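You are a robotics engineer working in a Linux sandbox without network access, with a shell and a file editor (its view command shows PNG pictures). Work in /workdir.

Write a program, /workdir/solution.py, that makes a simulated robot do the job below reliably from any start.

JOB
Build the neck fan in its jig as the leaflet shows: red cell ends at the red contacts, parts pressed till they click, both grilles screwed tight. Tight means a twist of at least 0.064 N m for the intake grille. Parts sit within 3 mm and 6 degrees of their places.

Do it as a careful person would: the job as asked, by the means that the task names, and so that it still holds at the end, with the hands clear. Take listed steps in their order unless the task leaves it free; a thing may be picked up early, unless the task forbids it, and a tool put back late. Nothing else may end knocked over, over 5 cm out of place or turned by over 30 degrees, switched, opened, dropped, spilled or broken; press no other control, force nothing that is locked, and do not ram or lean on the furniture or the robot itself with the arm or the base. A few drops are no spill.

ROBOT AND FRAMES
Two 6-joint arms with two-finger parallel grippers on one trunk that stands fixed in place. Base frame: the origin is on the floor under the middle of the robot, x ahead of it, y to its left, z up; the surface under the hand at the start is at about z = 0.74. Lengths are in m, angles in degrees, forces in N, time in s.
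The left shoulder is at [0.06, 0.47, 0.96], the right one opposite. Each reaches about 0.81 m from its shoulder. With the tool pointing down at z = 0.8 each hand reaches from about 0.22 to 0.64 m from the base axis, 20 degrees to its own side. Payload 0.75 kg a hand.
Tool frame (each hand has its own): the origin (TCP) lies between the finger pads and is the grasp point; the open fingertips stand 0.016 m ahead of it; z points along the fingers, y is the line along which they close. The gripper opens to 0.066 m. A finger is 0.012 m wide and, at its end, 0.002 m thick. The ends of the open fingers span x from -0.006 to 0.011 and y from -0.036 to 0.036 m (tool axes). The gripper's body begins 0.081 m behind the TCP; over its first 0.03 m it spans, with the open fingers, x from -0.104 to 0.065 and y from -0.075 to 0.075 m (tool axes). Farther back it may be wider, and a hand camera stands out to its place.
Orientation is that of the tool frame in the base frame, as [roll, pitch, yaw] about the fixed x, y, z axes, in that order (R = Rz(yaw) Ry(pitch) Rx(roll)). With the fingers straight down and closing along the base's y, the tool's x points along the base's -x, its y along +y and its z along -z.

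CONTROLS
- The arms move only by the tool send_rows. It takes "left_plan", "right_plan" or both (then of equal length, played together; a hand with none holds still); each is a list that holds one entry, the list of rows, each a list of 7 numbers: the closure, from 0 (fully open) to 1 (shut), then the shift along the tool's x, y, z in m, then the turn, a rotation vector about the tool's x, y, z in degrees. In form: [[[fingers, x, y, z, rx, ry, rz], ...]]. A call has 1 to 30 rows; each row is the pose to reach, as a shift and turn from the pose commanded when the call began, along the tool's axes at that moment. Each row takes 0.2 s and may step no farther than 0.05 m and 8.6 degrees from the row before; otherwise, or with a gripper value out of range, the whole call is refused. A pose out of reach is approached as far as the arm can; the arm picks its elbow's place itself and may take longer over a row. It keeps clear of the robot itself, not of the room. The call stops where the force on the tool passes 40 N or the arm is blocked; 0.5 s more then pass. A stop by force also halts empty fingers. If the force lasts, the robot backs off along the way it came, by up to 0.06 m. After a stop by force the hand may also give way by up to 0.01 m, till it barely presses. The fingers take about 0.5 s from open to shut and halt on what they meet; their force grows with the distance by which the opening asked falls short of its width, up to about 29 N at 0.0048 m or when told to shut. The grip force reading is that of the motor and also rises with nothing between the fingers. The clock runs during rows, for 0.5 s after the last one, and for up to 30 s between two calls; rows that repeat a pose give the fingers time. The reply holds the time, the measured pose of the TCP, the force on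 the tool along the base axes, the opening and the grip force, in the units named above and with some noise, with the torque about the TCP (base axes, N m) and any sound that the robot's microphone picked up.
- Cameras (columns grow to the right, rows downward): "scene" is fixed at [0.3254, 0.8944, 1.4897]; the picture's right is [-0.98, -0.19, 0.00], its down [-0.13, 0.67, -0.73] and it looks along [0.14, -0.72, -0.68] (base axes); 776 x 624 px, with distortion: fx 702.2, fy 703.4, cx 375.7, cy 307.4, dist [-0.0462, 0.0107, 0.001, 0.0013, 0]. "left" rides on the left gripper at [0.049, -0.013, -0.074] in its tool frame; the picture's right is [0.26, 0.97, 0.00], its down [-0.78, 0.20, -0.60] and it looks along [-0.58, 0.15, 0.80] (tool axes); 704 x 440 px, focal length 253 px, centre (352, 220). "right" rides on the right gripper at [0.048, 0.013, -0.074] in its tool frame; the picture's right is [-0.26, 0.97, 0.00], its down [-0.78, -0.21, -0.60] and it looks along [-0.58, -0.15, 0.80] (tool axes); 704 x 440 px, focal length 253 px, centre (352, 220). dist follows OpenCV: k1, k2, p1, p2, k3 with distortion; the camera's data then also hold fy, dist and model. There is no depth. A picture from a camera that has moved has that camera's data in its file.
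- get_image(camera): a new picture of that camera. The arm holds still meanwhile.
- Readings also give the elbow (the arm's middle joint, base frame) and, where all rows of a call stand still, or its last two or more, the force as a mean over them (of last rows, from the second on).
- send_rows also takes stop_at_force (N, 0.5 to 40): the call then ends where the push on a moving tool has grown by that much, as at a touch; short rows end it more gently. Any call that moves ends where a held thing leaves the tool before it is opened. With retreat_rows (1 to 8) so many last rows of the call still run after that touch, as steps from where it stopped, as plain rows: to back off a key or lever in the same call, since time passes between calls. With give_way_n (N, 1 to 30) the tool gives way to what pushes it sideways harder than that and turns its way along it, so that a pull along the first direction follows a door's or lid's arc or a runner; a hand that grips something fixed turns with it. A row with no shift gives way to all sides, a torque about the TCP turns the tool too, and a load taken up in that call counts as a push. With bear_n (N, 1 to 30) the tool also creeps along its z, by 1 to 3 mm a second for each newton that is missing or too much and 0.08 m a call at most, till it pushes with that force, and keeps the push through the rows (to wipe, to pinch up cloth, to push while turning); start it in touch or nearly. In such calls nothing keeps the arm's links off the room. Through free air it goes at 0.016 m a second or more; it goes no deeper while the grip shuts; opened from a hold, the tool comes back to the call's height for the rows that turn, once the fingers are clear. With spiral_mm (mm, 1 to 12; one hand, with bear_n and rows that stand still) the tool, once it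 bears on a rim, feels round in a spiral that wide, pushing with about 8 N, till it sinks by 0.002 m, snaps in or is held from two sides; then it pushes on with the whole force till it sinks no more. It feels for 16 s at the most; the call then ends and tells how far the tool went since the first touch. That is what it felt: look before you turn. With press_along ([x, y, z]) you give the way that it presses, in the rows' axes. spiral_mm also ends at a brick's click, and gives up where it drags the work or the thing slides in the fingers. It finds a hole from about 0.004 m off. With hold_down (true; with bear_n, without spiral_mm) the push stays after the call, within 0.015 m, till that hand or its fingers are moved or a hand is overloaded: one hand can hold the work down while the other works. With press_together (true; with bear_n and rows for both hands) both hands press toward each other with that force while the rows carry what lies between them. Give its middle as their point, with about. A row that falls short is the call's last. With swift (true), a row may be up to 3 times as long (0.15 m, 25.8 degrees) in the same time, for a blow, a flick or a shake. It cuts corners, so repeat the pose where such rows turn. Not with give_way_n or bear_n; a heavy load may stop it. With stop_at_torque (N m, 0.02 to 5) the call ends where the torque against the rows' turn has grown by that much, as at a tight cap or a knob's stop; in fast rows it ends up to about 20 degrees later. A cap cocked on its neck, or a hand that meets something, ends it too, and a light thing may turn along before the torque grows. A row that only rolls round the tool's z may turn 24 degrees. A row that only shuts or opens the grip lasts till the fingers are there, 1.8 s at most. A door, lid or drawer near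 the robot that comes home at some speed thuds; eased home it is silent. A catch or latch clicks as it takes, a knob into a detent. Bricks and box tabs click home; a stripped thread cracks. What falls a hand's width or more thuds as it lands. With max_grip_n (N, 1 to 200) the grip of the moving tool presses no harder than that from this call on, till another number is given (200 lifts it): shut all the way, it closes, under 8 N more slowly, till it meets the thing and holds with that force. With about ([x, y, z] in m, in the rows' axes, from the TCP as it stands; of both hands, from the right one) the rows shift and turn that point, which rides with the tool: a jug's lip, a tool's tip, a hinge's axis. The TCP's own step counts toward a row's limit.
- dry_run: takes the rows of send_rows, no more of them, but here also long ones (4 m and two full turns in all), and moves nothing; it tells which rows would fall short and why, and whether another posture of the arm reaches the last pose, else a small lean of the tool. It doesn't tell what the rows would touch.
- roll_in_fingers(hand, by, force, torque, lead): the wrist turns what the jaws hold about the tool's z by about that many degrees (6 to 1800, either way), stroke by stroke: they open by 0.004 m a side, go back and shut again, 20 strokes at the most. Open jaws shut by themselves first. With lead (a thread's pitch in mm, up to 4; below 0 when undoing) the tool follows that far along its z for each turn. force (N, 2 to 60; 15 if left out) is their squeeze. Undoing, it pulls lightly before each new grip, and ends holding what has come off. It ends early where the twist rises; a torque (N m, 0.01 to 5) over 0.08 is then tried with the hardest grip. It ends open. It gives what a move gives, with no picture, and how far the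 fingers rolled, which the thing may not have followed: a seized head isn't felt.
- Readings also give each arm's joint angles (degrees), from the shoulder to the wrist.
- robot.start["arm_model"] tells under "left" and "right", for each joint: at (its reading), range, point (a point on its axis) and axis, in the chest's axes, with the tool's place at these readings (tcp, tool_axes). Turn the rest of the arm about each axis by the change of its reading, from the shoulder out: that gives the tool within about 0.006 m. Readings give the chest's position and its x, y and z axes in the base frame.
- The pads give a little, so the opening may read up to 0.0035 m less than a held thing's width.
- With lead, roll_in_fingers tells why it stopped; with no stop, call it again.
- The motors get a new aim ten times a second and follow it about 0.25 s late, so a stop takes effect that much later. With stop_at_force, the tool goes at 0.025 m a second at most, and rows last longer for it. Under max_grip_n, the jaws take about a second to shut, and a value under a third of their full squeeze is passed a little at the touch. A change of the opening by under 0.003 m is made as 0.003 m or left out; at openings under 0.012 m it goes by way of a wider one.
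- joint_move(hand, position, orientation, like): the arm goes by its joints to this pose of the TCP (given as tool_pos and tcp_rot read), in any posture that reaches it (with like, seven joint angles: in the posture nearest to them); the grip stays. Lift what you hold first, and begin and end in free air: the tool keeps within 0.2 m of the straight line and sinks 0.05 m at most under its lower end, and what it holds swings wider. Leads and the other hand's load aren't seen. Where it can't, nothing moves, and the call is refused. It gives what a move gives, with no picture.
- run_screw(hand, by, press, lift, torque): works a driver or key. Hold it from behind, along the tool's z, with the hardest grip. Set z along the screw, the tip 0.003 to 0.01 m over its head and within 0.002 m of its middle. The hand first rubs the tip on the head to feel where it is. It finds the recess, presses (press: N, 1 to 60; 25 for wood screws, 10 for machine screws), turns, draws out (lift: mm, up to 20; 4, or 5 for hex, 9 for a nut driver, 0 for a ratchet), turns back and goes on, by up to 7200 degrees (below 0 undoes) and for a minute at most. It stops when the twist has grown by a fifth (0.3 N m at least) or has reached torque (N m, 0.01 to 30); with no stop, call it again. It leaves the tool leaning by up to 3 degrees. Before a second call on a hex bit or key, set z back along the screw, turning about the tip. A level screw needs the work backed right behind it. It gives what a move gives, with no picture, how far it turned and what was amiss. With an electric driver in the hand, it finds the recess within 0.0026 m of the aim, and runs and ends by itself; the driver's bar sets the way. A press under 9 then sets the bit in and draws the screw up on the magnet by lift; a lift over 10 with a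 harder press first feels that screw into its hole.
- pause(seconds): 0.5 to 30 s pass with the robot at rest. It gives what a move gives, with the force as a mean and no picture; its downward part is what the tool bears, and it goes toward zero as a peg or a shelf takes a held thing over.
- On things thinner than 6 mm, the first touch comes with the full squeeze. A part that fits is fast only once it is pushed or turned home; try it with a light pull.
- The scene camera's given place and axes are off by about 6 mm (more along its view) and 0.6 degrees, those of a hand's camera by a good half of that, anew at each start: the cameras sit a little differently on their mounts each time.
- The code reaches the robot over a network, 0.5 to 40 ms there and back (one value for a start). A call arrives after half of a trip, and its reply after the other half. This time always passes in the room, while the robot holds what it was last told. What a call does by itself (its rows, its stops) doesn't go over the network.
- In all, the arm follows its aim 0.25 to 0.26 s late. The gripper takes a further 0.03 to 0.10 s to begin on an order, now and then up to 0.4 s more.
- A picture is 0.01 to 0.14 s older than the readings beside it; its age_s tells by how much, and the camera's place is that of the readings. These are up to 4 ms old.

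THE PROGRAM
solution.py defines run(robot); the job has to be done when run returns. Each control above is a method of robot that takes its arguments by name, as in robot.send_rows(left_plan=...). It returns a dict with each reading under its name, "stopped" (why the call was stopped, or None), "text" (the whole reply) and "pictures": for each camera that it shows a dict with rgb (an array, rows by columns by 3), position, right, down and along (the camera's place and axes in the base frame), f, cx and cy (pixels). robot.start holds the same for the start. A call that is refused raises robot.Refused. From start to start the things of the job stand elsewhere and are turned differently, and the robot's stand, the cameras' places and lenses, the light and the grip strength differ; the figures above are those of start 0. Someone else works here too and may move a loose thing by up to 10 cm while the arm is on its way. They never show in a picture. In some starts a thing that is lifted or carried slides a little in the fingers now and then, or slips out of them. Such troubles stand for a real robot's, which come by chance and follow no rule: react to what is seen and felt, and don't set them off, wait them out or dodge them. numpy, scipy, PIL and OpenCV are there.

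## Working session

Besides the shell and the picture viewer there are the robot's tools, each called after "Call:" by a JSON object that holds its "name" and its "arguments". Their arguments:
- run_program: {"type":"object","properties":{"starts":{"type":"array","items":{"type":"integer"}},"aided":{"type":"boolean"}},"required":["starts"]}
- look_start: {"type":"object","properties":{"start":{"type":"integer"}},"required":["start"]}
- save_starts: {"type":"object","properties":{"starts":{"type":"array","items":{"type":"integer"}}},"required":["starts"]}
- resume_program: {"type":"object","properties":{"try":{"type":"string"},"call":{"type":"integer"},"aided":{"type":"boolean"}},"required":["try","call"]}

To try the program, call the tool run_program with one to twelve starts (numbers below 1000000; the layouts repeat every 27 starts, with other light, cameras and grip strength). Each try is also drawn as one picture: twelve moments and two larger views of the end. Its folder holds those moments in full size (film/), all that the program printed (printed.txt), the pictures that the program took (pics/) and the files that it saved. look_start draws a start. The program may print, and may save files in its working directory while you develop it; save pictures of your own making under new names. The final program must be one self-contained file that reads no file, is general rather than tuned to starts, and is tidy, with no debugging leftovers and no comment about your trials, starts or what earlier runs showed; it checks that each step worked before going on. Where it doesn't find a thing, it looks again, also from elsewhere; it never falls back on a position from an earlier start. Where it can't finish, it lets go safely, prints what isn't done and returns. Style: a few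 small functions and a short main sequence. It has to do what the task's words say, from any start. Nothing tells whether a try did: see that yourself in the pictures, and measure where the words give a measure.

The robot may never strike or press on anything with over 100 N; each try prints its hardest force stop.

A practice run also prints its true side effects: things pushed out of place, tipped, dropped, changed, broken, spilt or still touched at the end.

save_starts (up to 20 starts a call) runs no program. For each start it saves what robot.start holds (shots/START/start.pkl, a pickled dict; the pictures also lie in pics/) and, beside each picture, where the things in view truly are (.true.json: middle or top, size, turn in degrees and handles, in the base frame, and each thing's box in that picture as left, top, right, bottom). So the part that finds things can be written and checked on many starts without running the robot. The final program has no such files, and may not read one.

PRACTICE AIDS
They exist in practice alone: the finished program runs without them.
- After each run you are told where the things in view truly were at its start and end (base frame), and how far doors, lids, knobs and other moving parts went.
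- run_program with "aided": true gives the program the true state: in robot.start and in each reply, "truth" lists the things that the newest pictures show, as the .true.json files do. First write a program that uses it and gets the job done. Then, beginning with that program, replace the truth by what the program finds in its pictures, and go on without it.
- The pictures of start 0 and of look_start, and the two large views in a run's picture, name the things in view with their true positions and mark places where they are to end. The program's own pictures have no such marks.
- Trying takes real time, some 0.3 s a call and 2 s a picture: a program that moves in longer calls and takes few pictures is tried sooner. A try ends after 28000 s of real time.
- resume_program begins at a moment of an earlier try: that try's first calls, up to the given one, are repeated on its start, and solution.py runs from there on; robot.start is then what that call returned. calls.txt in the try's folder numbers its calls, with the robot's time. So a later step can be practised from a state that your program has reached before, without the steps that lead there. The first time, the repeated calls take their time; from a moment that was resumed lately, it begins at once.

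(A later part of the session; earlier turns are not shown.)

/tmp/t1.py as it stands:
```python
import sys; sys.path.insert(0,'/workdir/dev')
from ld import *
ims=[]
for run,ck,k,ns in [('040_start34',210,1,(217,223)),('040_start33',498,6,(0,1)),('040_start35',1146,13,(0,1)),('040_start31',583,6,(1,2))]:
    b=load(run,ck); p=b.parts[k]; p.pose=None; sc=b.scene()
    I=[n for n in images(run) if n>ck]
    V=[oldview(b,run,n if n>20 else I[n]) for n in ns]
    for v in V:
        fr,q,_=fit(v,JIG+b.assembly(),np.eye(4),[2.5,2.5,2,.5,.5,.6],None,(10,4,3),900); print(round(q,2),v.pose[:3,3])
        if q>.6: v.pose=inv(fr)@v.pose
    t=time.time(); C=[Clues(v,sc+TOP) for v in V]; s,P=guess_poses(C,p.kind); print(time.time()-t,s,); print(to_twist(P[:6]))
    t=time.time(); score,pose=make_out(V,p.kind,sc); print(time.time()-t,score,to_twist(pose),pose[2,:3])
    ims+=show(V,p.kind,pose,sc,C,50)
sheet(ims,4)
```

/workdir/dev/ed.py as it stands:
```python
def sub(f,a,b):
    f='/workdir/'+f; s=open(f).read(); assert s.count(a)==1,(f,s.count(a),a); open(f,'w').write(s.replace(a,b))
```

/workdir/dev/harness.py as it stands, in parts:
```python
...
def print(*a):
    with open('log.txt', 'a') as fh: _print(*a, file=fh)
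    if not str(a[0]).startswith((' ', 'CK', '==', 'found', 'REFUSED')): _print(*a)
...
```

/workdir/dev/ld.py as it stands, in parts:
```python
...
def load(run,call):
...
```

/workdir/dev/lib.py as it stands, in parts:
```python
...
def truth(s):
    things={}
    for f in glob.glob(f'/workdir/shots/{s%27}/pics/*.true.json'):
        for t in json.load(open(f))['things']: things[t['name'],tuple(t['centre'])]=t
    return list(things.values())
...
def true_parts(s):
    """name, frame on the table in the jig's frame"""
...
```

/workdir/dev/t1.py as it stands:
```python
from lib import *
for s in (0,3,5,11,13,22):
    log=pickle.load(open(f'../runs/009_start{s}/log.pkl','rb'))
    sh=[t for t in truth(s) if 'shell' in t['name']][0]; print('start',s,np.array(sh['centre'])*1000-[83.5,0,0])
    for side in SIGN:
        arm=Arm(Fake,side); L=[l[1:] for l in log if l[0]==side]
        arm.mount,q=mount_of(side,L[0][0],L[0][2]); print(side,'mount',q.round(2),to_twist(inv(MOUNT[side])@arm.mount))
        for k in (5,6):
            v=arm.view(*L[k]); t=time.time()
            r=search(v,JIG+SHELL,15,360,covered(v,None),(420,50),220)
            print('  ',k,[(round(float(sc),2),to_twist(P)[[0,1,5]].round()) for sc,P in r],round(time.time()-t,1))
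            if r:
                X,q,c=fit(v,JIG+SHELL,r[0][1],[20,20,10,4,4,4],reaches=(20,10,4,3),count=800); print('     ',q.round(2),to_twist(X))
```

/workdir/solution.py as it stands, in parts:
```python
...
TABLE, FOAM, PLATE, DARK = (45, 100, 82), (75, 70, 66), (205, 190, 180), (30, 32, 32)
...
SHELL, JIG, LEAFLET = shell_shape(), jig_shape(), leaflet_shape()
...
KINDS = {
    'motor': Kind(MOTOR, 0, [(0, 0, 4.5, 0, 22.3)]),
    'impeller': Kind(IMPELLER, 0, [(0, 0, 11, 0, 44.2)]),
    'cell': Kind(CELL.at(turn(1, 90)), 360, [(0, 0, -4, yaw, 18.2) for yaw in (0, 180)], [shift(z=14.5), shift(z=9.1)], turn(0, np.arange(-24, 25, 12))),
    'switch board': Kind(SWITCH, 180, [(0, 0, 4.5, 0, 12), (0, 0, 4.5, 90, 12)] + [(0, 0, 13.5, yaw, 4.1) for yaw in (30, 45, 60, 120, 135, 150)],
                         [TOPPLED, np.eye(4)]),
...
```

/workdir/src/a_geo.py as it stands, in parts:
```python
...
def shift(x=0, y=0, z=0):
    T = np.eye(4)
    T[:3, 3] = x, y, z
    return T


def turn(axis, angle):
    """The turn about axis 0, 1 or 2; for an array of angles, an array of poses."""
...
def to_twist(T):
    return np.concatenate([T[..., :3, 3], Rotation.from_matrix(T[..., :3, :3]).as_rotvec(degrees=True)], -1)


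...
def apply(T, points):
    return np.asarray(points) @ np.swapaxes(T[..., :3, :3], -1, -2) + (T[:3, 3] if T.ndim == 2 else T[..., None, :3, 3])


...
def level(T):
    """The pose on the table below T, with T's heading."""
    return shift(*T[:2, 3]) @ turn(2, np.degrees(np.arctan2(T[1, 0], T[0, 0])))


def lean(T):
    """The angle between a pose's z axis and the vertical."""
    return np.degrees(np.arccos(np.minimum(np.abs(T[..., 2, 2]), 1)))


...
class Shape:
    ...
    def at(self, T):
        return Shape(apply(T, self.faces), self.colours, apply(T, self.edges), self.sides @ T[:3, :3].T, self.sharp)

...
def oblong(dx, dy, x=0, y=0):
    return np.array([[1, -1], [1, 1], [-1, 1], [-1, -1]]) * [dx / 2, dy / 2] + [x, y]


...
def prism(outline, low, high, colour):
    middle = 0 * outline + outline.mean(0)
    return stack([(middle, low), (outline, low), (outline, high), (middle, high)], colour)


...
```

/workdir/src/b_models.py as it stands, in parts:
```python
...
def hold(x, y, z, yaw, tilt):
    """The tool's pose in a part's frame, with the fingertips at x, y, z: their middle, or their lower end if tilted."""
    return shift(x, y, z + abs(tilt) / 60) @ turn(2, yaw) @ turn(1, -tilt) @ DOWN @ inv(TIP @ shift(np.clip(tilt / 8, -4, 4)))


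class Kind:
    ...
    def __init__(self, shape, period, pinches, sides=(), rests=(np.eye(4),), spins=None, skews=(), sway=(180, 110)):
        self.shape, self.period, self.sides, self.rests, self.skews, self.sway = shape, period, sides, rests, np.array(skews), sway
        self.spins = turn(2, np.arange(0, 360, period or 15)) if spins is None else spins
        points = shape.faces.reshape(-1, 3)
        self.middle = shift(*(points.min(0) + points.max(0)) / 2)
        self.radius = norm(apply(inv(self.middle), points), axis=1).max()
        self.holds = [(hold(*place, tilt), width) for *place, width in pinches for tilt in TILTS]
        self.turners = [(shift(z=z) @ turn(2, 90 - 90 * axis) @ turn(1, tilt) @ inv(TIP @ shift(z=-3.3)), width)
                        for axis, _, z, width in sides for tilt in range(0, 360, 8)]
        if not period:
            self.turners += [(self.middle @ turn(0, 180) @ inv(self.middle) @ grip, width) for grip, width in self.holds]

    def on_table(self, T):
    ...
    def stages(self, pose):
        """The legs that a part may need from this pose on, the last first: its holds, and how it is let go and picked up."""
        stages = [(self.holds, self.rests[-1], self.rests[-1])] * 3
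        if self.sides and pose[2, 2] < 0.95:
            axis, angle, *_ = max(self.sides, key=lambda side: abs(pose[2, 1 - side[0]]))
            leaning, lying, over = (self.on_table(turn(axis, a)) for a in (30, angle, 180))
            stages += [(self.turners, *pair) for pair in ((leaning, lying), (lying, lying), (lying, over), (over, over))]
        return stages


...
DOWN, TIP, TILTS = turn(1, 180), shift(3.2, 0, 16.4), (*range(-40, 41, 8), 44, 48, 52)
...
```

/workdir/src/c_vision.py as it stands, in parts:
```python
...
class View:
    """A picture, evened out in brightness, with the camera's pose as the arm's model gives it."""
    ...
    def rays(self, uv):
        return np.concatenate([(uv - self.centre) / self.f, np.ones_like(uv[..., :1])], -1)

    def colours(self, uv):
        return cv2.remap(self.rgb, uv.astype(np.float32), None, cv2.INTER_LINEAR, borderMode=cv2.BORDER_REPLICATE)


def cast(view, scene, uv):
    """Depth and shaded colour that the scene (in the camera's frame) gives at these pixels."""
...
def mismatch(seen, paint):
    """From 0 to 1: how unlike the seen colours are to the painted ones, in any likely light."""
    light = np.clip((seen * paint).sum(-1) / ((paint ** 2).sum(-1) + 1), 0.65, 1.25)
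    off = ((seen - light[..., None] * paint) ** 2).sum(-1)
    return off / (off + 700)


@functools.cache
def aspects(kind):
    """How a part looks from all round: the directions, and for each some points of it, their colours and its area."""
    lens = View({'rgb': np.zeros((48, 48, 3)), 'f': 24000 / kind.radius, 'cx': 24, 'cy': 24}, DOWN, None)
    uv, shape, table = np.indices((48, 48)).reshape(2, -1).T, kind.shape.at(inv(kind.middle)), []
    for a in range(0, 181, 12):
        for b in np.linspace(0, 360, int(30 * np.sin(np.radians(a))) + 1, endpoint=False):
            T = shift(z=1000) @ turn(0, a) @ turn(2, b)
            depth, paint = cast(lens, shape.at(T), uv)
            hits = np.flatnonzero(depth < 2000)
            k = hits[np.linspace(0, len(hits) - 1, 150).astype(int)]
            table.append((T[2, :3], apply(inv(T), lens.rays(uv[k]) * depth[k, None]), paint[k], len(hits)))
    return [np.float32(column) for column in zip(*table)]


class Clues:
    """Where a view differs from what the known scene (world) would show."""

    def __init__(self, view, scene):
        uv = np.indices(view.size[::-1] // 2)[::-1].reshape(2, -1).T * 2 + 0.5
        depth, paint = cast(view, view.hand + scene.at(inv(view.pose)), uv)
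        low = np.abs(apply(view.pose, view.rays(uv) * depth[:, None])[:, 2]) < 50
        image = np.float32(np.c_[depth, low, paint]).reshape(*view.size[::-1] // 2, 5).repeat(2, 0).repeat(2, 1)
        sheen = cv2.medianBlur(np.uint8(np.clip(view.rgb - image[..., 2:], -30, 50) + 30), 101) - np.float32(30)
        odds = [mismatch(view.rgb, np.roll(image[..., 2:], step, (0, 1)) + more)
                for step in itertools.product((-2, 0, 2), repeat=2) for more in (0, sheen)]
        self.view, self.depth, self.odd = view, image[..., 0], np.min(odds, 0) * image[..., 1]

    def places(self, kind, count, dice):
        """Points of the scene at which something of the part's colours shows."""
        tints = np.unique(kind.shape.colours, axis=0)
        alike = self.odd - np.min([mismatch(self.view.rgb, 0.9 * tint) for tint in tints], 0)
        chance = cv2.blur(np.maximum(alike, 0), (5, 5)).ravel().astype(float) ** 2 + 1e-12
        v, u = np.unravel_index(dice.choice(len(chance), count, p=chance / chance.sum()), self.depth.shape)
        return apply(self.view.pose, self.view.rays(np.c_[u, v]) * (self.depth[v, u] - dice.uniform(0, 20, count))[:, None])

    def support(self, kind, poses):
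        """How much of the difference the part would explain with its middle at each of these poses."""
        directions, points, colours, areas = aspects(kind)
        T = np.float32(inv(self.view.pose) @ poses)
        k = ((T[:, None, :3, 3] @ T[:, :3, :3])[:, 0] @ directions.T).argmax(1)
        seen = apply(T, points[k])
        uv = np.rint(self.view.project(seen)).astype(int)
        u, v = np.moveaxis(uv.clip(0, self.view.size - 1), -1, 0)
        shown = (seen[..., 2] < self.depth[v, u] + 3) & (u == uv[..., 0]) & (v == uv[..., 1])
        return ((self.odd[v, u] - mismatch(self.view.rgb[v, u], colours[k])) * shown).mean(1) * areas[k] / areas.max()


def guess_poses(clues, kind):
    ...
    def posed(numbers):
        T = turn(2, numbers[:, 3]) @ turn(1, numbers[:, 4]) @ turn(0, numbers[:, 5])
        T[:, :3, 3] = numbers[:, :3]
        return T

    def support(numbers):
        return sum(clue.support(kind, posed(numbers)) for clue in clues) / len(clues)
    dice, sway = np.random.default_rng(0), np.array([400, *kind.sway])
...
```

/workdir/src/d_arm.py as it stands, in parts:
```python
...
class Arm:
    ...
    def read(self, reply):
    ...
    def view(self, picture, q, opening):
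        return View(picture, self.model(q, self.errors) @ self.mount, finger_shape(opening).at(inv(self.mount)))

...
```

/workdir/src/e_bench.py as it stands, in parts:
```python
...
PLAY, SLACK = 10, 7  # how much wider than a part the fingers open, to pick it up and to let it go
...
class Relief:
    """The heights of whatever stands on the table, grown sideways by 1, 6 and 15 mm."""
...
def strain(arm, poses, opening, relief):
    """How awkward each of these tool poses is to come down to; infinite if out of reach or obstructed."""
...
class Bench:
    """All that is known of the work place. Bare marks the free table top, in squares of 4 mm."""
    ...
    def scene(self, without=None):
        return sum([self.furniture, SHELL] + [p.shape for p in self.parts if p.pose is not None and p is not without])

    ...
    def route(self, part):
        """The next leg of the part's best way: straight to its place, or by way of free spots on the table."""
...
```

```bash
cd /workdir/dev; python - <<'E'
from ed import sub
sub('src/c_vision.py',"    return off / (off + 700)","    return off / (off + (10 + 0.06 * norm(seen, axis=-1)) ** 2)")
sub('src/c_vision.py',"low = np.abs(apply(view.pose, view.rays(uv) * depth[:, None])[:, 2]) < 50","low = (apply(view.pose, view.rays(uv) * depth[:, None])[:, 2] < 50) & (depth < 800)")
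sub('src/c_vision.py',"        return sum(clue.support(kind, posed(numbers)) for clue in clues) / len(clues)","        each = np.array([clue.support(kind, posed(numbers)) for clue in clues])\n        return 0.7 * each.min(0) + 0.3 * each.mean(0)")
E
python /tmp/t1.py | grep -v "^ \[\|^\[\["
cat > t6.py <<'E'
from lib import *
def bench_of(s):
    T=truth(s); sh=[t for t in T if 'shell' in t['name']][0]; o=np.array(sh['centre'])*1000-[83.5,0,0]
    b=Bench(Fake); stand=shift(-o[0],-o[1])
    for a in b.arms: a.stand=stand
    b.furniture=JIG+LEAFLET.at(pickle.load(open('/workdir/dev/leaflets.pkl','rb'))[s])+prism(oblong(300,1300,28),0,90,DARK).at(stand)
    b.bare=np.zeros((375,300),bool); b.bare[:,(550-170)//4:]=True
    for t in T:
        if 'cradle' in t['name']:
            c=np.array(t['centre'])*1000-o; b.bare&=Relief(prism(oblong(88,48),0,8,DARK).at(shift(*c[:2])@turn(2,t.get('yaw_deg',t.get('yaw',t.get('turn',0)))))).near[::4,::4]==0
    tp=true_parts(s)
    for n in KINDS:
        L=sorted([F for m,F in tp if m==n],key=lambda F:-F[1,3]); P=[p for p in b.parts if p.name==n]
        if len(L)<len(P): print(s,'missing',n); 
        for p,F in zip(P,L): p.pose=F@KINDS[n].rests[0]
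    return b,o
def play(b,p):
    txt=p.name[:4]+':'
    for _ in range(7):
        pose=p.pose
        try: arm,T,grip,w,target,final=b.route(p); sk=round(to_twist(inv(p.pose)@T)[5]) if p.name=='pad' else 0; T=T@grip; txt+=f'k{sk}' if sk else ''
        except Trouble as e:
            R=Relief(b.scene()); k=p.kind
            pk=min(strain(a,pose@k.spins@g,w+PLAY,R).min() for a in b.arms for g,w in k.holds+k.turners); pl=min(strain(a,p.goal@k.spins@g,w+SLACK,R).min() for a in b.arms for g,w in k.holds)
            return txt+f'FAIL[pick {pk:.1f} place {pl:.1f} at {to_twist(pose)[[0,1,5]].round()}]'
        txt+=("s" if w<6 else "")+f'{arm.side[0].upper()}{lean(T):.0f}/{lean(target@grip):.0f}'+(f'({b.cost:.1f})' if final else '>')
        p.pose=target if final or target[2,2]<.7 else level(target)@p.kind.rests[-1]
        if final: break
    return txt
if __name__=='__main__':
  for s in map(int,sys.argv[1:]):
    b,o=bench_of(s); t=time.time(); out=[]
    for p in b.parts:
        if p.pose is None: continue
        out.append(play(b,p)); p.pose=p.goal; p.fitted=True
    print(s,o[:2],f'{time.time()-t:.0f}s',' '.join(out),flush=True)
E
(timeout 500 python t6.py 0 1 3 8 > /tmp/p1 2>&1 & timeout 500 python t6.py 11 22 9 > /tmp/p2 2>&1; wait); cat /tmp/p1 /tmp/p2
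```

```text
0.87 [-54.27 -37.34 227.79]
0.88 [-22.19 139.61 293.71]
5.385389089584351 [0.04 0.03 0.03 0.03 0.03 0.03 0.03 0.03 0.03 0.03 0.03 0.03]
5.040282249450684 0.0 [ 348.54  136.29    3.41   58.03   -0.18 -100.98] [-0.62  0.45  0.64]
0.21 [-126.85  -68.05  144.22]
0.82 [-173.04 -191.53  232.77]
4.806013345718384 [0.08 0.08 0.08 0.08 0.08 0.08 0.08 0.07 0.07 0.07 0.07 0.07]
4.9332122802734375 0.004244462670969045 [-182.23 -165.84  -13.62   17.13   32.23  -27.46] [-0.57  0.14  0.81]
0 [-112.44 -330.93  175.49]
0.77 [-140.99 -379.43  241.35]
4.388752222061157 [0.46 0.46 0.46 0.45 0.45 0.45 0.45 0.45 0.45 0.45 0.45 0.44]
4.429596424102783 0.33934893795379706 [-103.76 -340.44    6.39   62.19   68.02    1.69] [-0.72  0.69 -0.04]
0 [  61.26 -398.04  232.29]
0 [  74.71 -396.85  175.49]
3.511474370956421 [0.23 0.23 0.22 0.22 0.22 0.21 0.21 0.21 0.21 0.21 0.21 0.2 ]
4.110176086425781 0.15849314970036213 [ 134.45 -391.34   -3.89   -0.24   -0.53   94.51] [ 0.   -0.01  1.  ]
0 [419.5 170. ] 121s moto:R0/0>L8/8(0.2) moto:R0/0>L8/8(0.2) impe:L0/0(0.1) impe:L16/16(0.9) cell:L8/8(0.2) cell:L0/0(0.2) swit:FAIL[pick 1.6 place 0.4 at [-67. -28.  86.]] char:R8/8>L0/0(0.1) sock:L0/0(0.1) butt:L0/0(0.6) gril:R32/32>L0/0(0.1) gril:R16/16>L0/0(0.1) pad:k-24R40/40>L8/8(0.5) butt:L8/8(0.8)
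1 [419.5  20. ] 112s moto:L8/8(0.2) moto:R8/8(0.2) impe:R0/0>L0/0(0.1) impe:R0/0(0.1) cell:L0/0(0.3) cell:L0/0>R8/8(0.9) swit:FAIL[pick inf place 1.4 at [  2. 140. 103.]] char:L16/16(1.3) sock:L0/0(0.1) butt:L0/0>R8/8(0.4) gril:R0/0>L0/0(0.1) gril:R0/0(0.1) pad:R0/0>L24/24(2.7) butt:R24/24(1.9)
3 [469.5  20. ] 98s moto:R0/0>L8/8(0.2) moto:R8/8(0.4) impe:R0/0>L0/0(0.1) impe:R8/8(0.4) cell:L8/14(2.1) cell:L0/0>R16/20(2.9) swit:FAIL[pick 0.2 place 2.4 at [-107.   47.  -89.]] char:R0/0>L32/32(2.8) sock:L8/8(0.4) butt:L8/8>R16/16(1.3) gril:R0/0>L0/0(0.1) gril:R8/8(0.4) pad:R8/8>L32/32(6.3) butt:R32/32(3.4)
8 missing charge board
8 [319.5 120. ] 108s moto:R8/8>L8/8(0.2) moto:R8/8(0.7) impe:L8/8(0.6) impe:R8/8(0.4) cell:L8/8(0.6) cell:L8/8(0.5) swit:FAIL[pick 0.8 place 0.1 at [-69. 328.  80.]] sock:L0/0(0.1) butt:L0/0(0.1) gril:L16/16(1.0) gril:R8/8(0.4) pad:R0/0>L0/0(0.1) butt:R24/24(2.0)
11 [519.5  70. ] 85s moto:R0/0>L8/8(0.4) moto:R24/24(2.6) impe:R8/8>L0/0(0.2) impe:R24/24(2.5) cell:L8/14(2.4) cell:L41/41(10.0) swit:FAIL[pick 0.3 place 14.3 at [  51. -260.    8.]] char:R0/0>L32/32(3.1) sock:L8/8(0.6) butt:L40/40(8.9) gril:R32/32>L0/0(0.2) gril:R24/24(2.7) pad:k24R48/48>L40/40(9.0) butt:R0/0>L48/48(18.0)
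22 [519.5 120. ] 83s moto:L8/8(0.2) moto:L24/24(2.2) impe:R40/40>L0/0(0.2) impe:R16/16>L16/16(1.2) cell:L8/8(0.6) cell:L24/27(4.3) swit:FAIL[pick 0.1 place 4.8 at [ -96. -216.   67.]] char:L24/24(2.3) sock:L0/0(0.2) butt:L24/24(3.5) gril:R24/24>L0/0(0.1) gril:R0/0>L16/16(1.2) pad:R32/32>L32/32(5.2) butt:L40/40(7.5)
9 [470.5  70. ] 90s moto:L8/8(0.2) moto:R16/16(1.3) impe:R0/0>L0/0(0.1) impe:R16/16(1.3) cell:L8/8(0.4) cell:L33/27(4.7) swit:FAIL[pick 0.1 place 4.1 at [ -91. -173.   -0.]] char:L16/16(1.3) sock:L0/0(0.1) butt:L0/0>L32/32(3.1) gril:R8/8>L0/0(0.1) gril:R16/16(1.3) pad:R32/32>L32/32(3.7) butt:R40/40(5.9)
```

View /workdir/v/a.png

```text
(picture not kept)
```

```bash
cd /workdir/dev; python - <<'E'
from ed import sub
s=open('/workdir/src/c_vision.py').read()
a=s.index('@functools.cache'); b=s.index('class Clues')
s=s[:a]+'''@functools.cache
def aspects(kind):
    """How a part looks from all round: for each direction 120 points on it and 40 around it, their colours and its area."""
    lens = View({'rgb': np.zeros((64, 64, 3)), 'f': 24000 / kind.radius, 'cx': 32, 'cy': 32}, DOWN, None)
    uv, shape, table = np.indices((64, 64)).reshape(2, -1).T, kind.shape.at(inv(kind.middle)), []
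    for a in range(0, 181, 12):
        for b in np.linspace(0, 360, int(30 * np.sin(np.radians(a))) + 1, endpoint=False):
            T = shift(z=1000) @ turn(0, a) @ turn(2, b)
            depth, paint = cast(lens, shape.at(T), uv)
            away = cv2.distanceTransform(np.uint8(depth >= 2000).reshape(64, 64), cv2.DIST_L2, 3).ravel()
            on, around = np.flatnonzero(away == 0), np.flatnonzero(np.abs(away - 2 - 40 / kind.radius) < 1)
            k = np.r_[on[np.arange(120) * len(on) // 120], around[np.arange(40) * len(around) // 40]]
            table.append((T[2, :3], apply(inv(T), lens.rays(uv[k]) * np.where(away[k] == 0, depth[k], 1000)[:, None]), paint[k], len(on)))
    return [np.float32(column) for column in zip(*table)]


'''+s[b:]
s=s.replace('''        shown = (seen[..., 2] < self.depth[v, u] + 3) & (u == uv[..., 0]) & (v == uv[..., 1])
        return ((self.odd[v, u] - mismatch(self.view.rgb[v, u], colours[k])) * shown).mean(1) * areas[k] / areas.max()
''','''        shown, odd = (seen[..., 2] < self.depth[v, u] + 3) & (u == uv[..., 0]) & (v == uv[..., 1]), self.odd[v, u]
        gain = (odd - 0.6 * mismatch(self.view.rgb[v, u], colours[k])) * shown
        return (gain[:, :120].mean(1) - 0.4 * odd[:, 120:].mean(1)) * areas[k] / areas.max()
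''').replace("alike = self.odd - np.min(","alike = self.odd - 0.6 * np.min(")
open('/workdir/src/c_vision.py','w').write(s)
sub('src/b_models.py','''        self.turners = [(shift(z=z) @ turn(2, 90 - 90 * axis) @ turn(1, tilt) @ inv(TIP @ shift(z=-3.3)), width)
                        for axis, _, z, width in sides for tilt in range(0, 360, 8)]
        if not period:
            self.turners += [(self.middle @ turn(0, 180) @ inv(self.middle) @ grip, width) for grip, width in self.holds]
''','''        self.turners = [(shift(z=z) @ turn(axis, -angle) @ hold(0, 0, -3.3, yaw - 90 * axis, tilt), width)
                        for axis, angle, z, width in sides for yaw in (90, 270) for tilt in TILTS]
        if not period:
            self.turners += [(self.middle @ turn(0, 180) @ inv(self.middle) @ grip, width) for grip, width in self.holds]
''')
sub('src/b_models.py','''for pair in ((leaning, lying), (lying''','''for pair in ((shift(z=1) @ leaning, lying), (lying''')
E
python /tmp/t1.py | grep -v "^ \[\|^\[\["
cat > t6b.py <<'E'
from t6 import *
for s in map(int,sys.argv[1:]):
    b,o=bench_of(s); t=time.time()
    for p in b.parts[:6]: p.pose=p.goal; p.fitted=True
    print(s,play(b,b.parts[6]),f'{time.time()-t:.0f}s',flush=True)
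E
(timeout 280 python t6b.py 0 1 3 8 > /tmp/p1 2>&1 & timeout 280 python t6b.py 11 22 9 > /tmp/p2 2>&1; wait); cat /tmp/p1 /tmp/p2
```

```text
0.87 [-54.27 -37.34 227.79]
0.88 [-22.19 139.61 293.71]
5.557766914367676 [0.34 0.33 0.33 0.33 0.33 0.32 0.32 0.32 0.32 0.31 0.31 0.31]
5.35072135925293 0.2328670024901837 [ -0.1  -66.79  11.1    0.34  -0.81 -58.56] [0.01 0.01 1.  ]
0.21 [-126.85  -68.05  144.22]
0.82 [-173.04 -191.53  232.77]
5.142354965209961 [0.12 0.12 0.11 0.11 0.11 0.11 0.11 0.11 0.11 0.11 0.1  0.1 ]
4.670248985290527 0.017455770601705032 [-173.96 -167.55   18.56  143.53   -6.42  -92.18] [-0.9   0.18 -0.41]
0 [-112.44 -330.93  175.49]
0.77 [-140.99 -379.43  241.35]
4.659130573272705 [0.59 0.58 0.58 0.58 0.57 0.57 0.57 0.56 0.56 0.56 0.54 0.54]
4.4647417068481445 0.42295255888754474 [-104.04 -340.73    8.3   101.79   -2.19   75.28] [ 0.78  0.63 -0.03]
0 [  61.26 -398.04  232.29]
0 [  74.71 -396.85  175.49]
3.648866891860962 [0.32 0.32 0.31 0.31 0.31 0.31 0.31 0.31 0.3  0.3  0.3  0.3 ]
4.204622030258179 0.20658510083435863 [ 134.45 -391.35   -3.9     0.46   -0.3   -85.46] [-0.    0.01  1.  ]
0 swit:L0/0>R44/34>L8/8(2.4) 42s
1 swit:FAIL[pick inf place 1.4 at [  2. 140. 103.]] 21s
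3 swit:L0/0>R44/34>sR32/32(8.2) 31s
8 missing charge board
8 swit:L16/16>L44/34>L0/0(1.6) 38s
11 swit:R44/34>sL52/52(23.8) 17s
22 swit:R44/34>sL40/40(11.1) 13s
9 swit:R44/34>sL40/40(10.4) 15s
```

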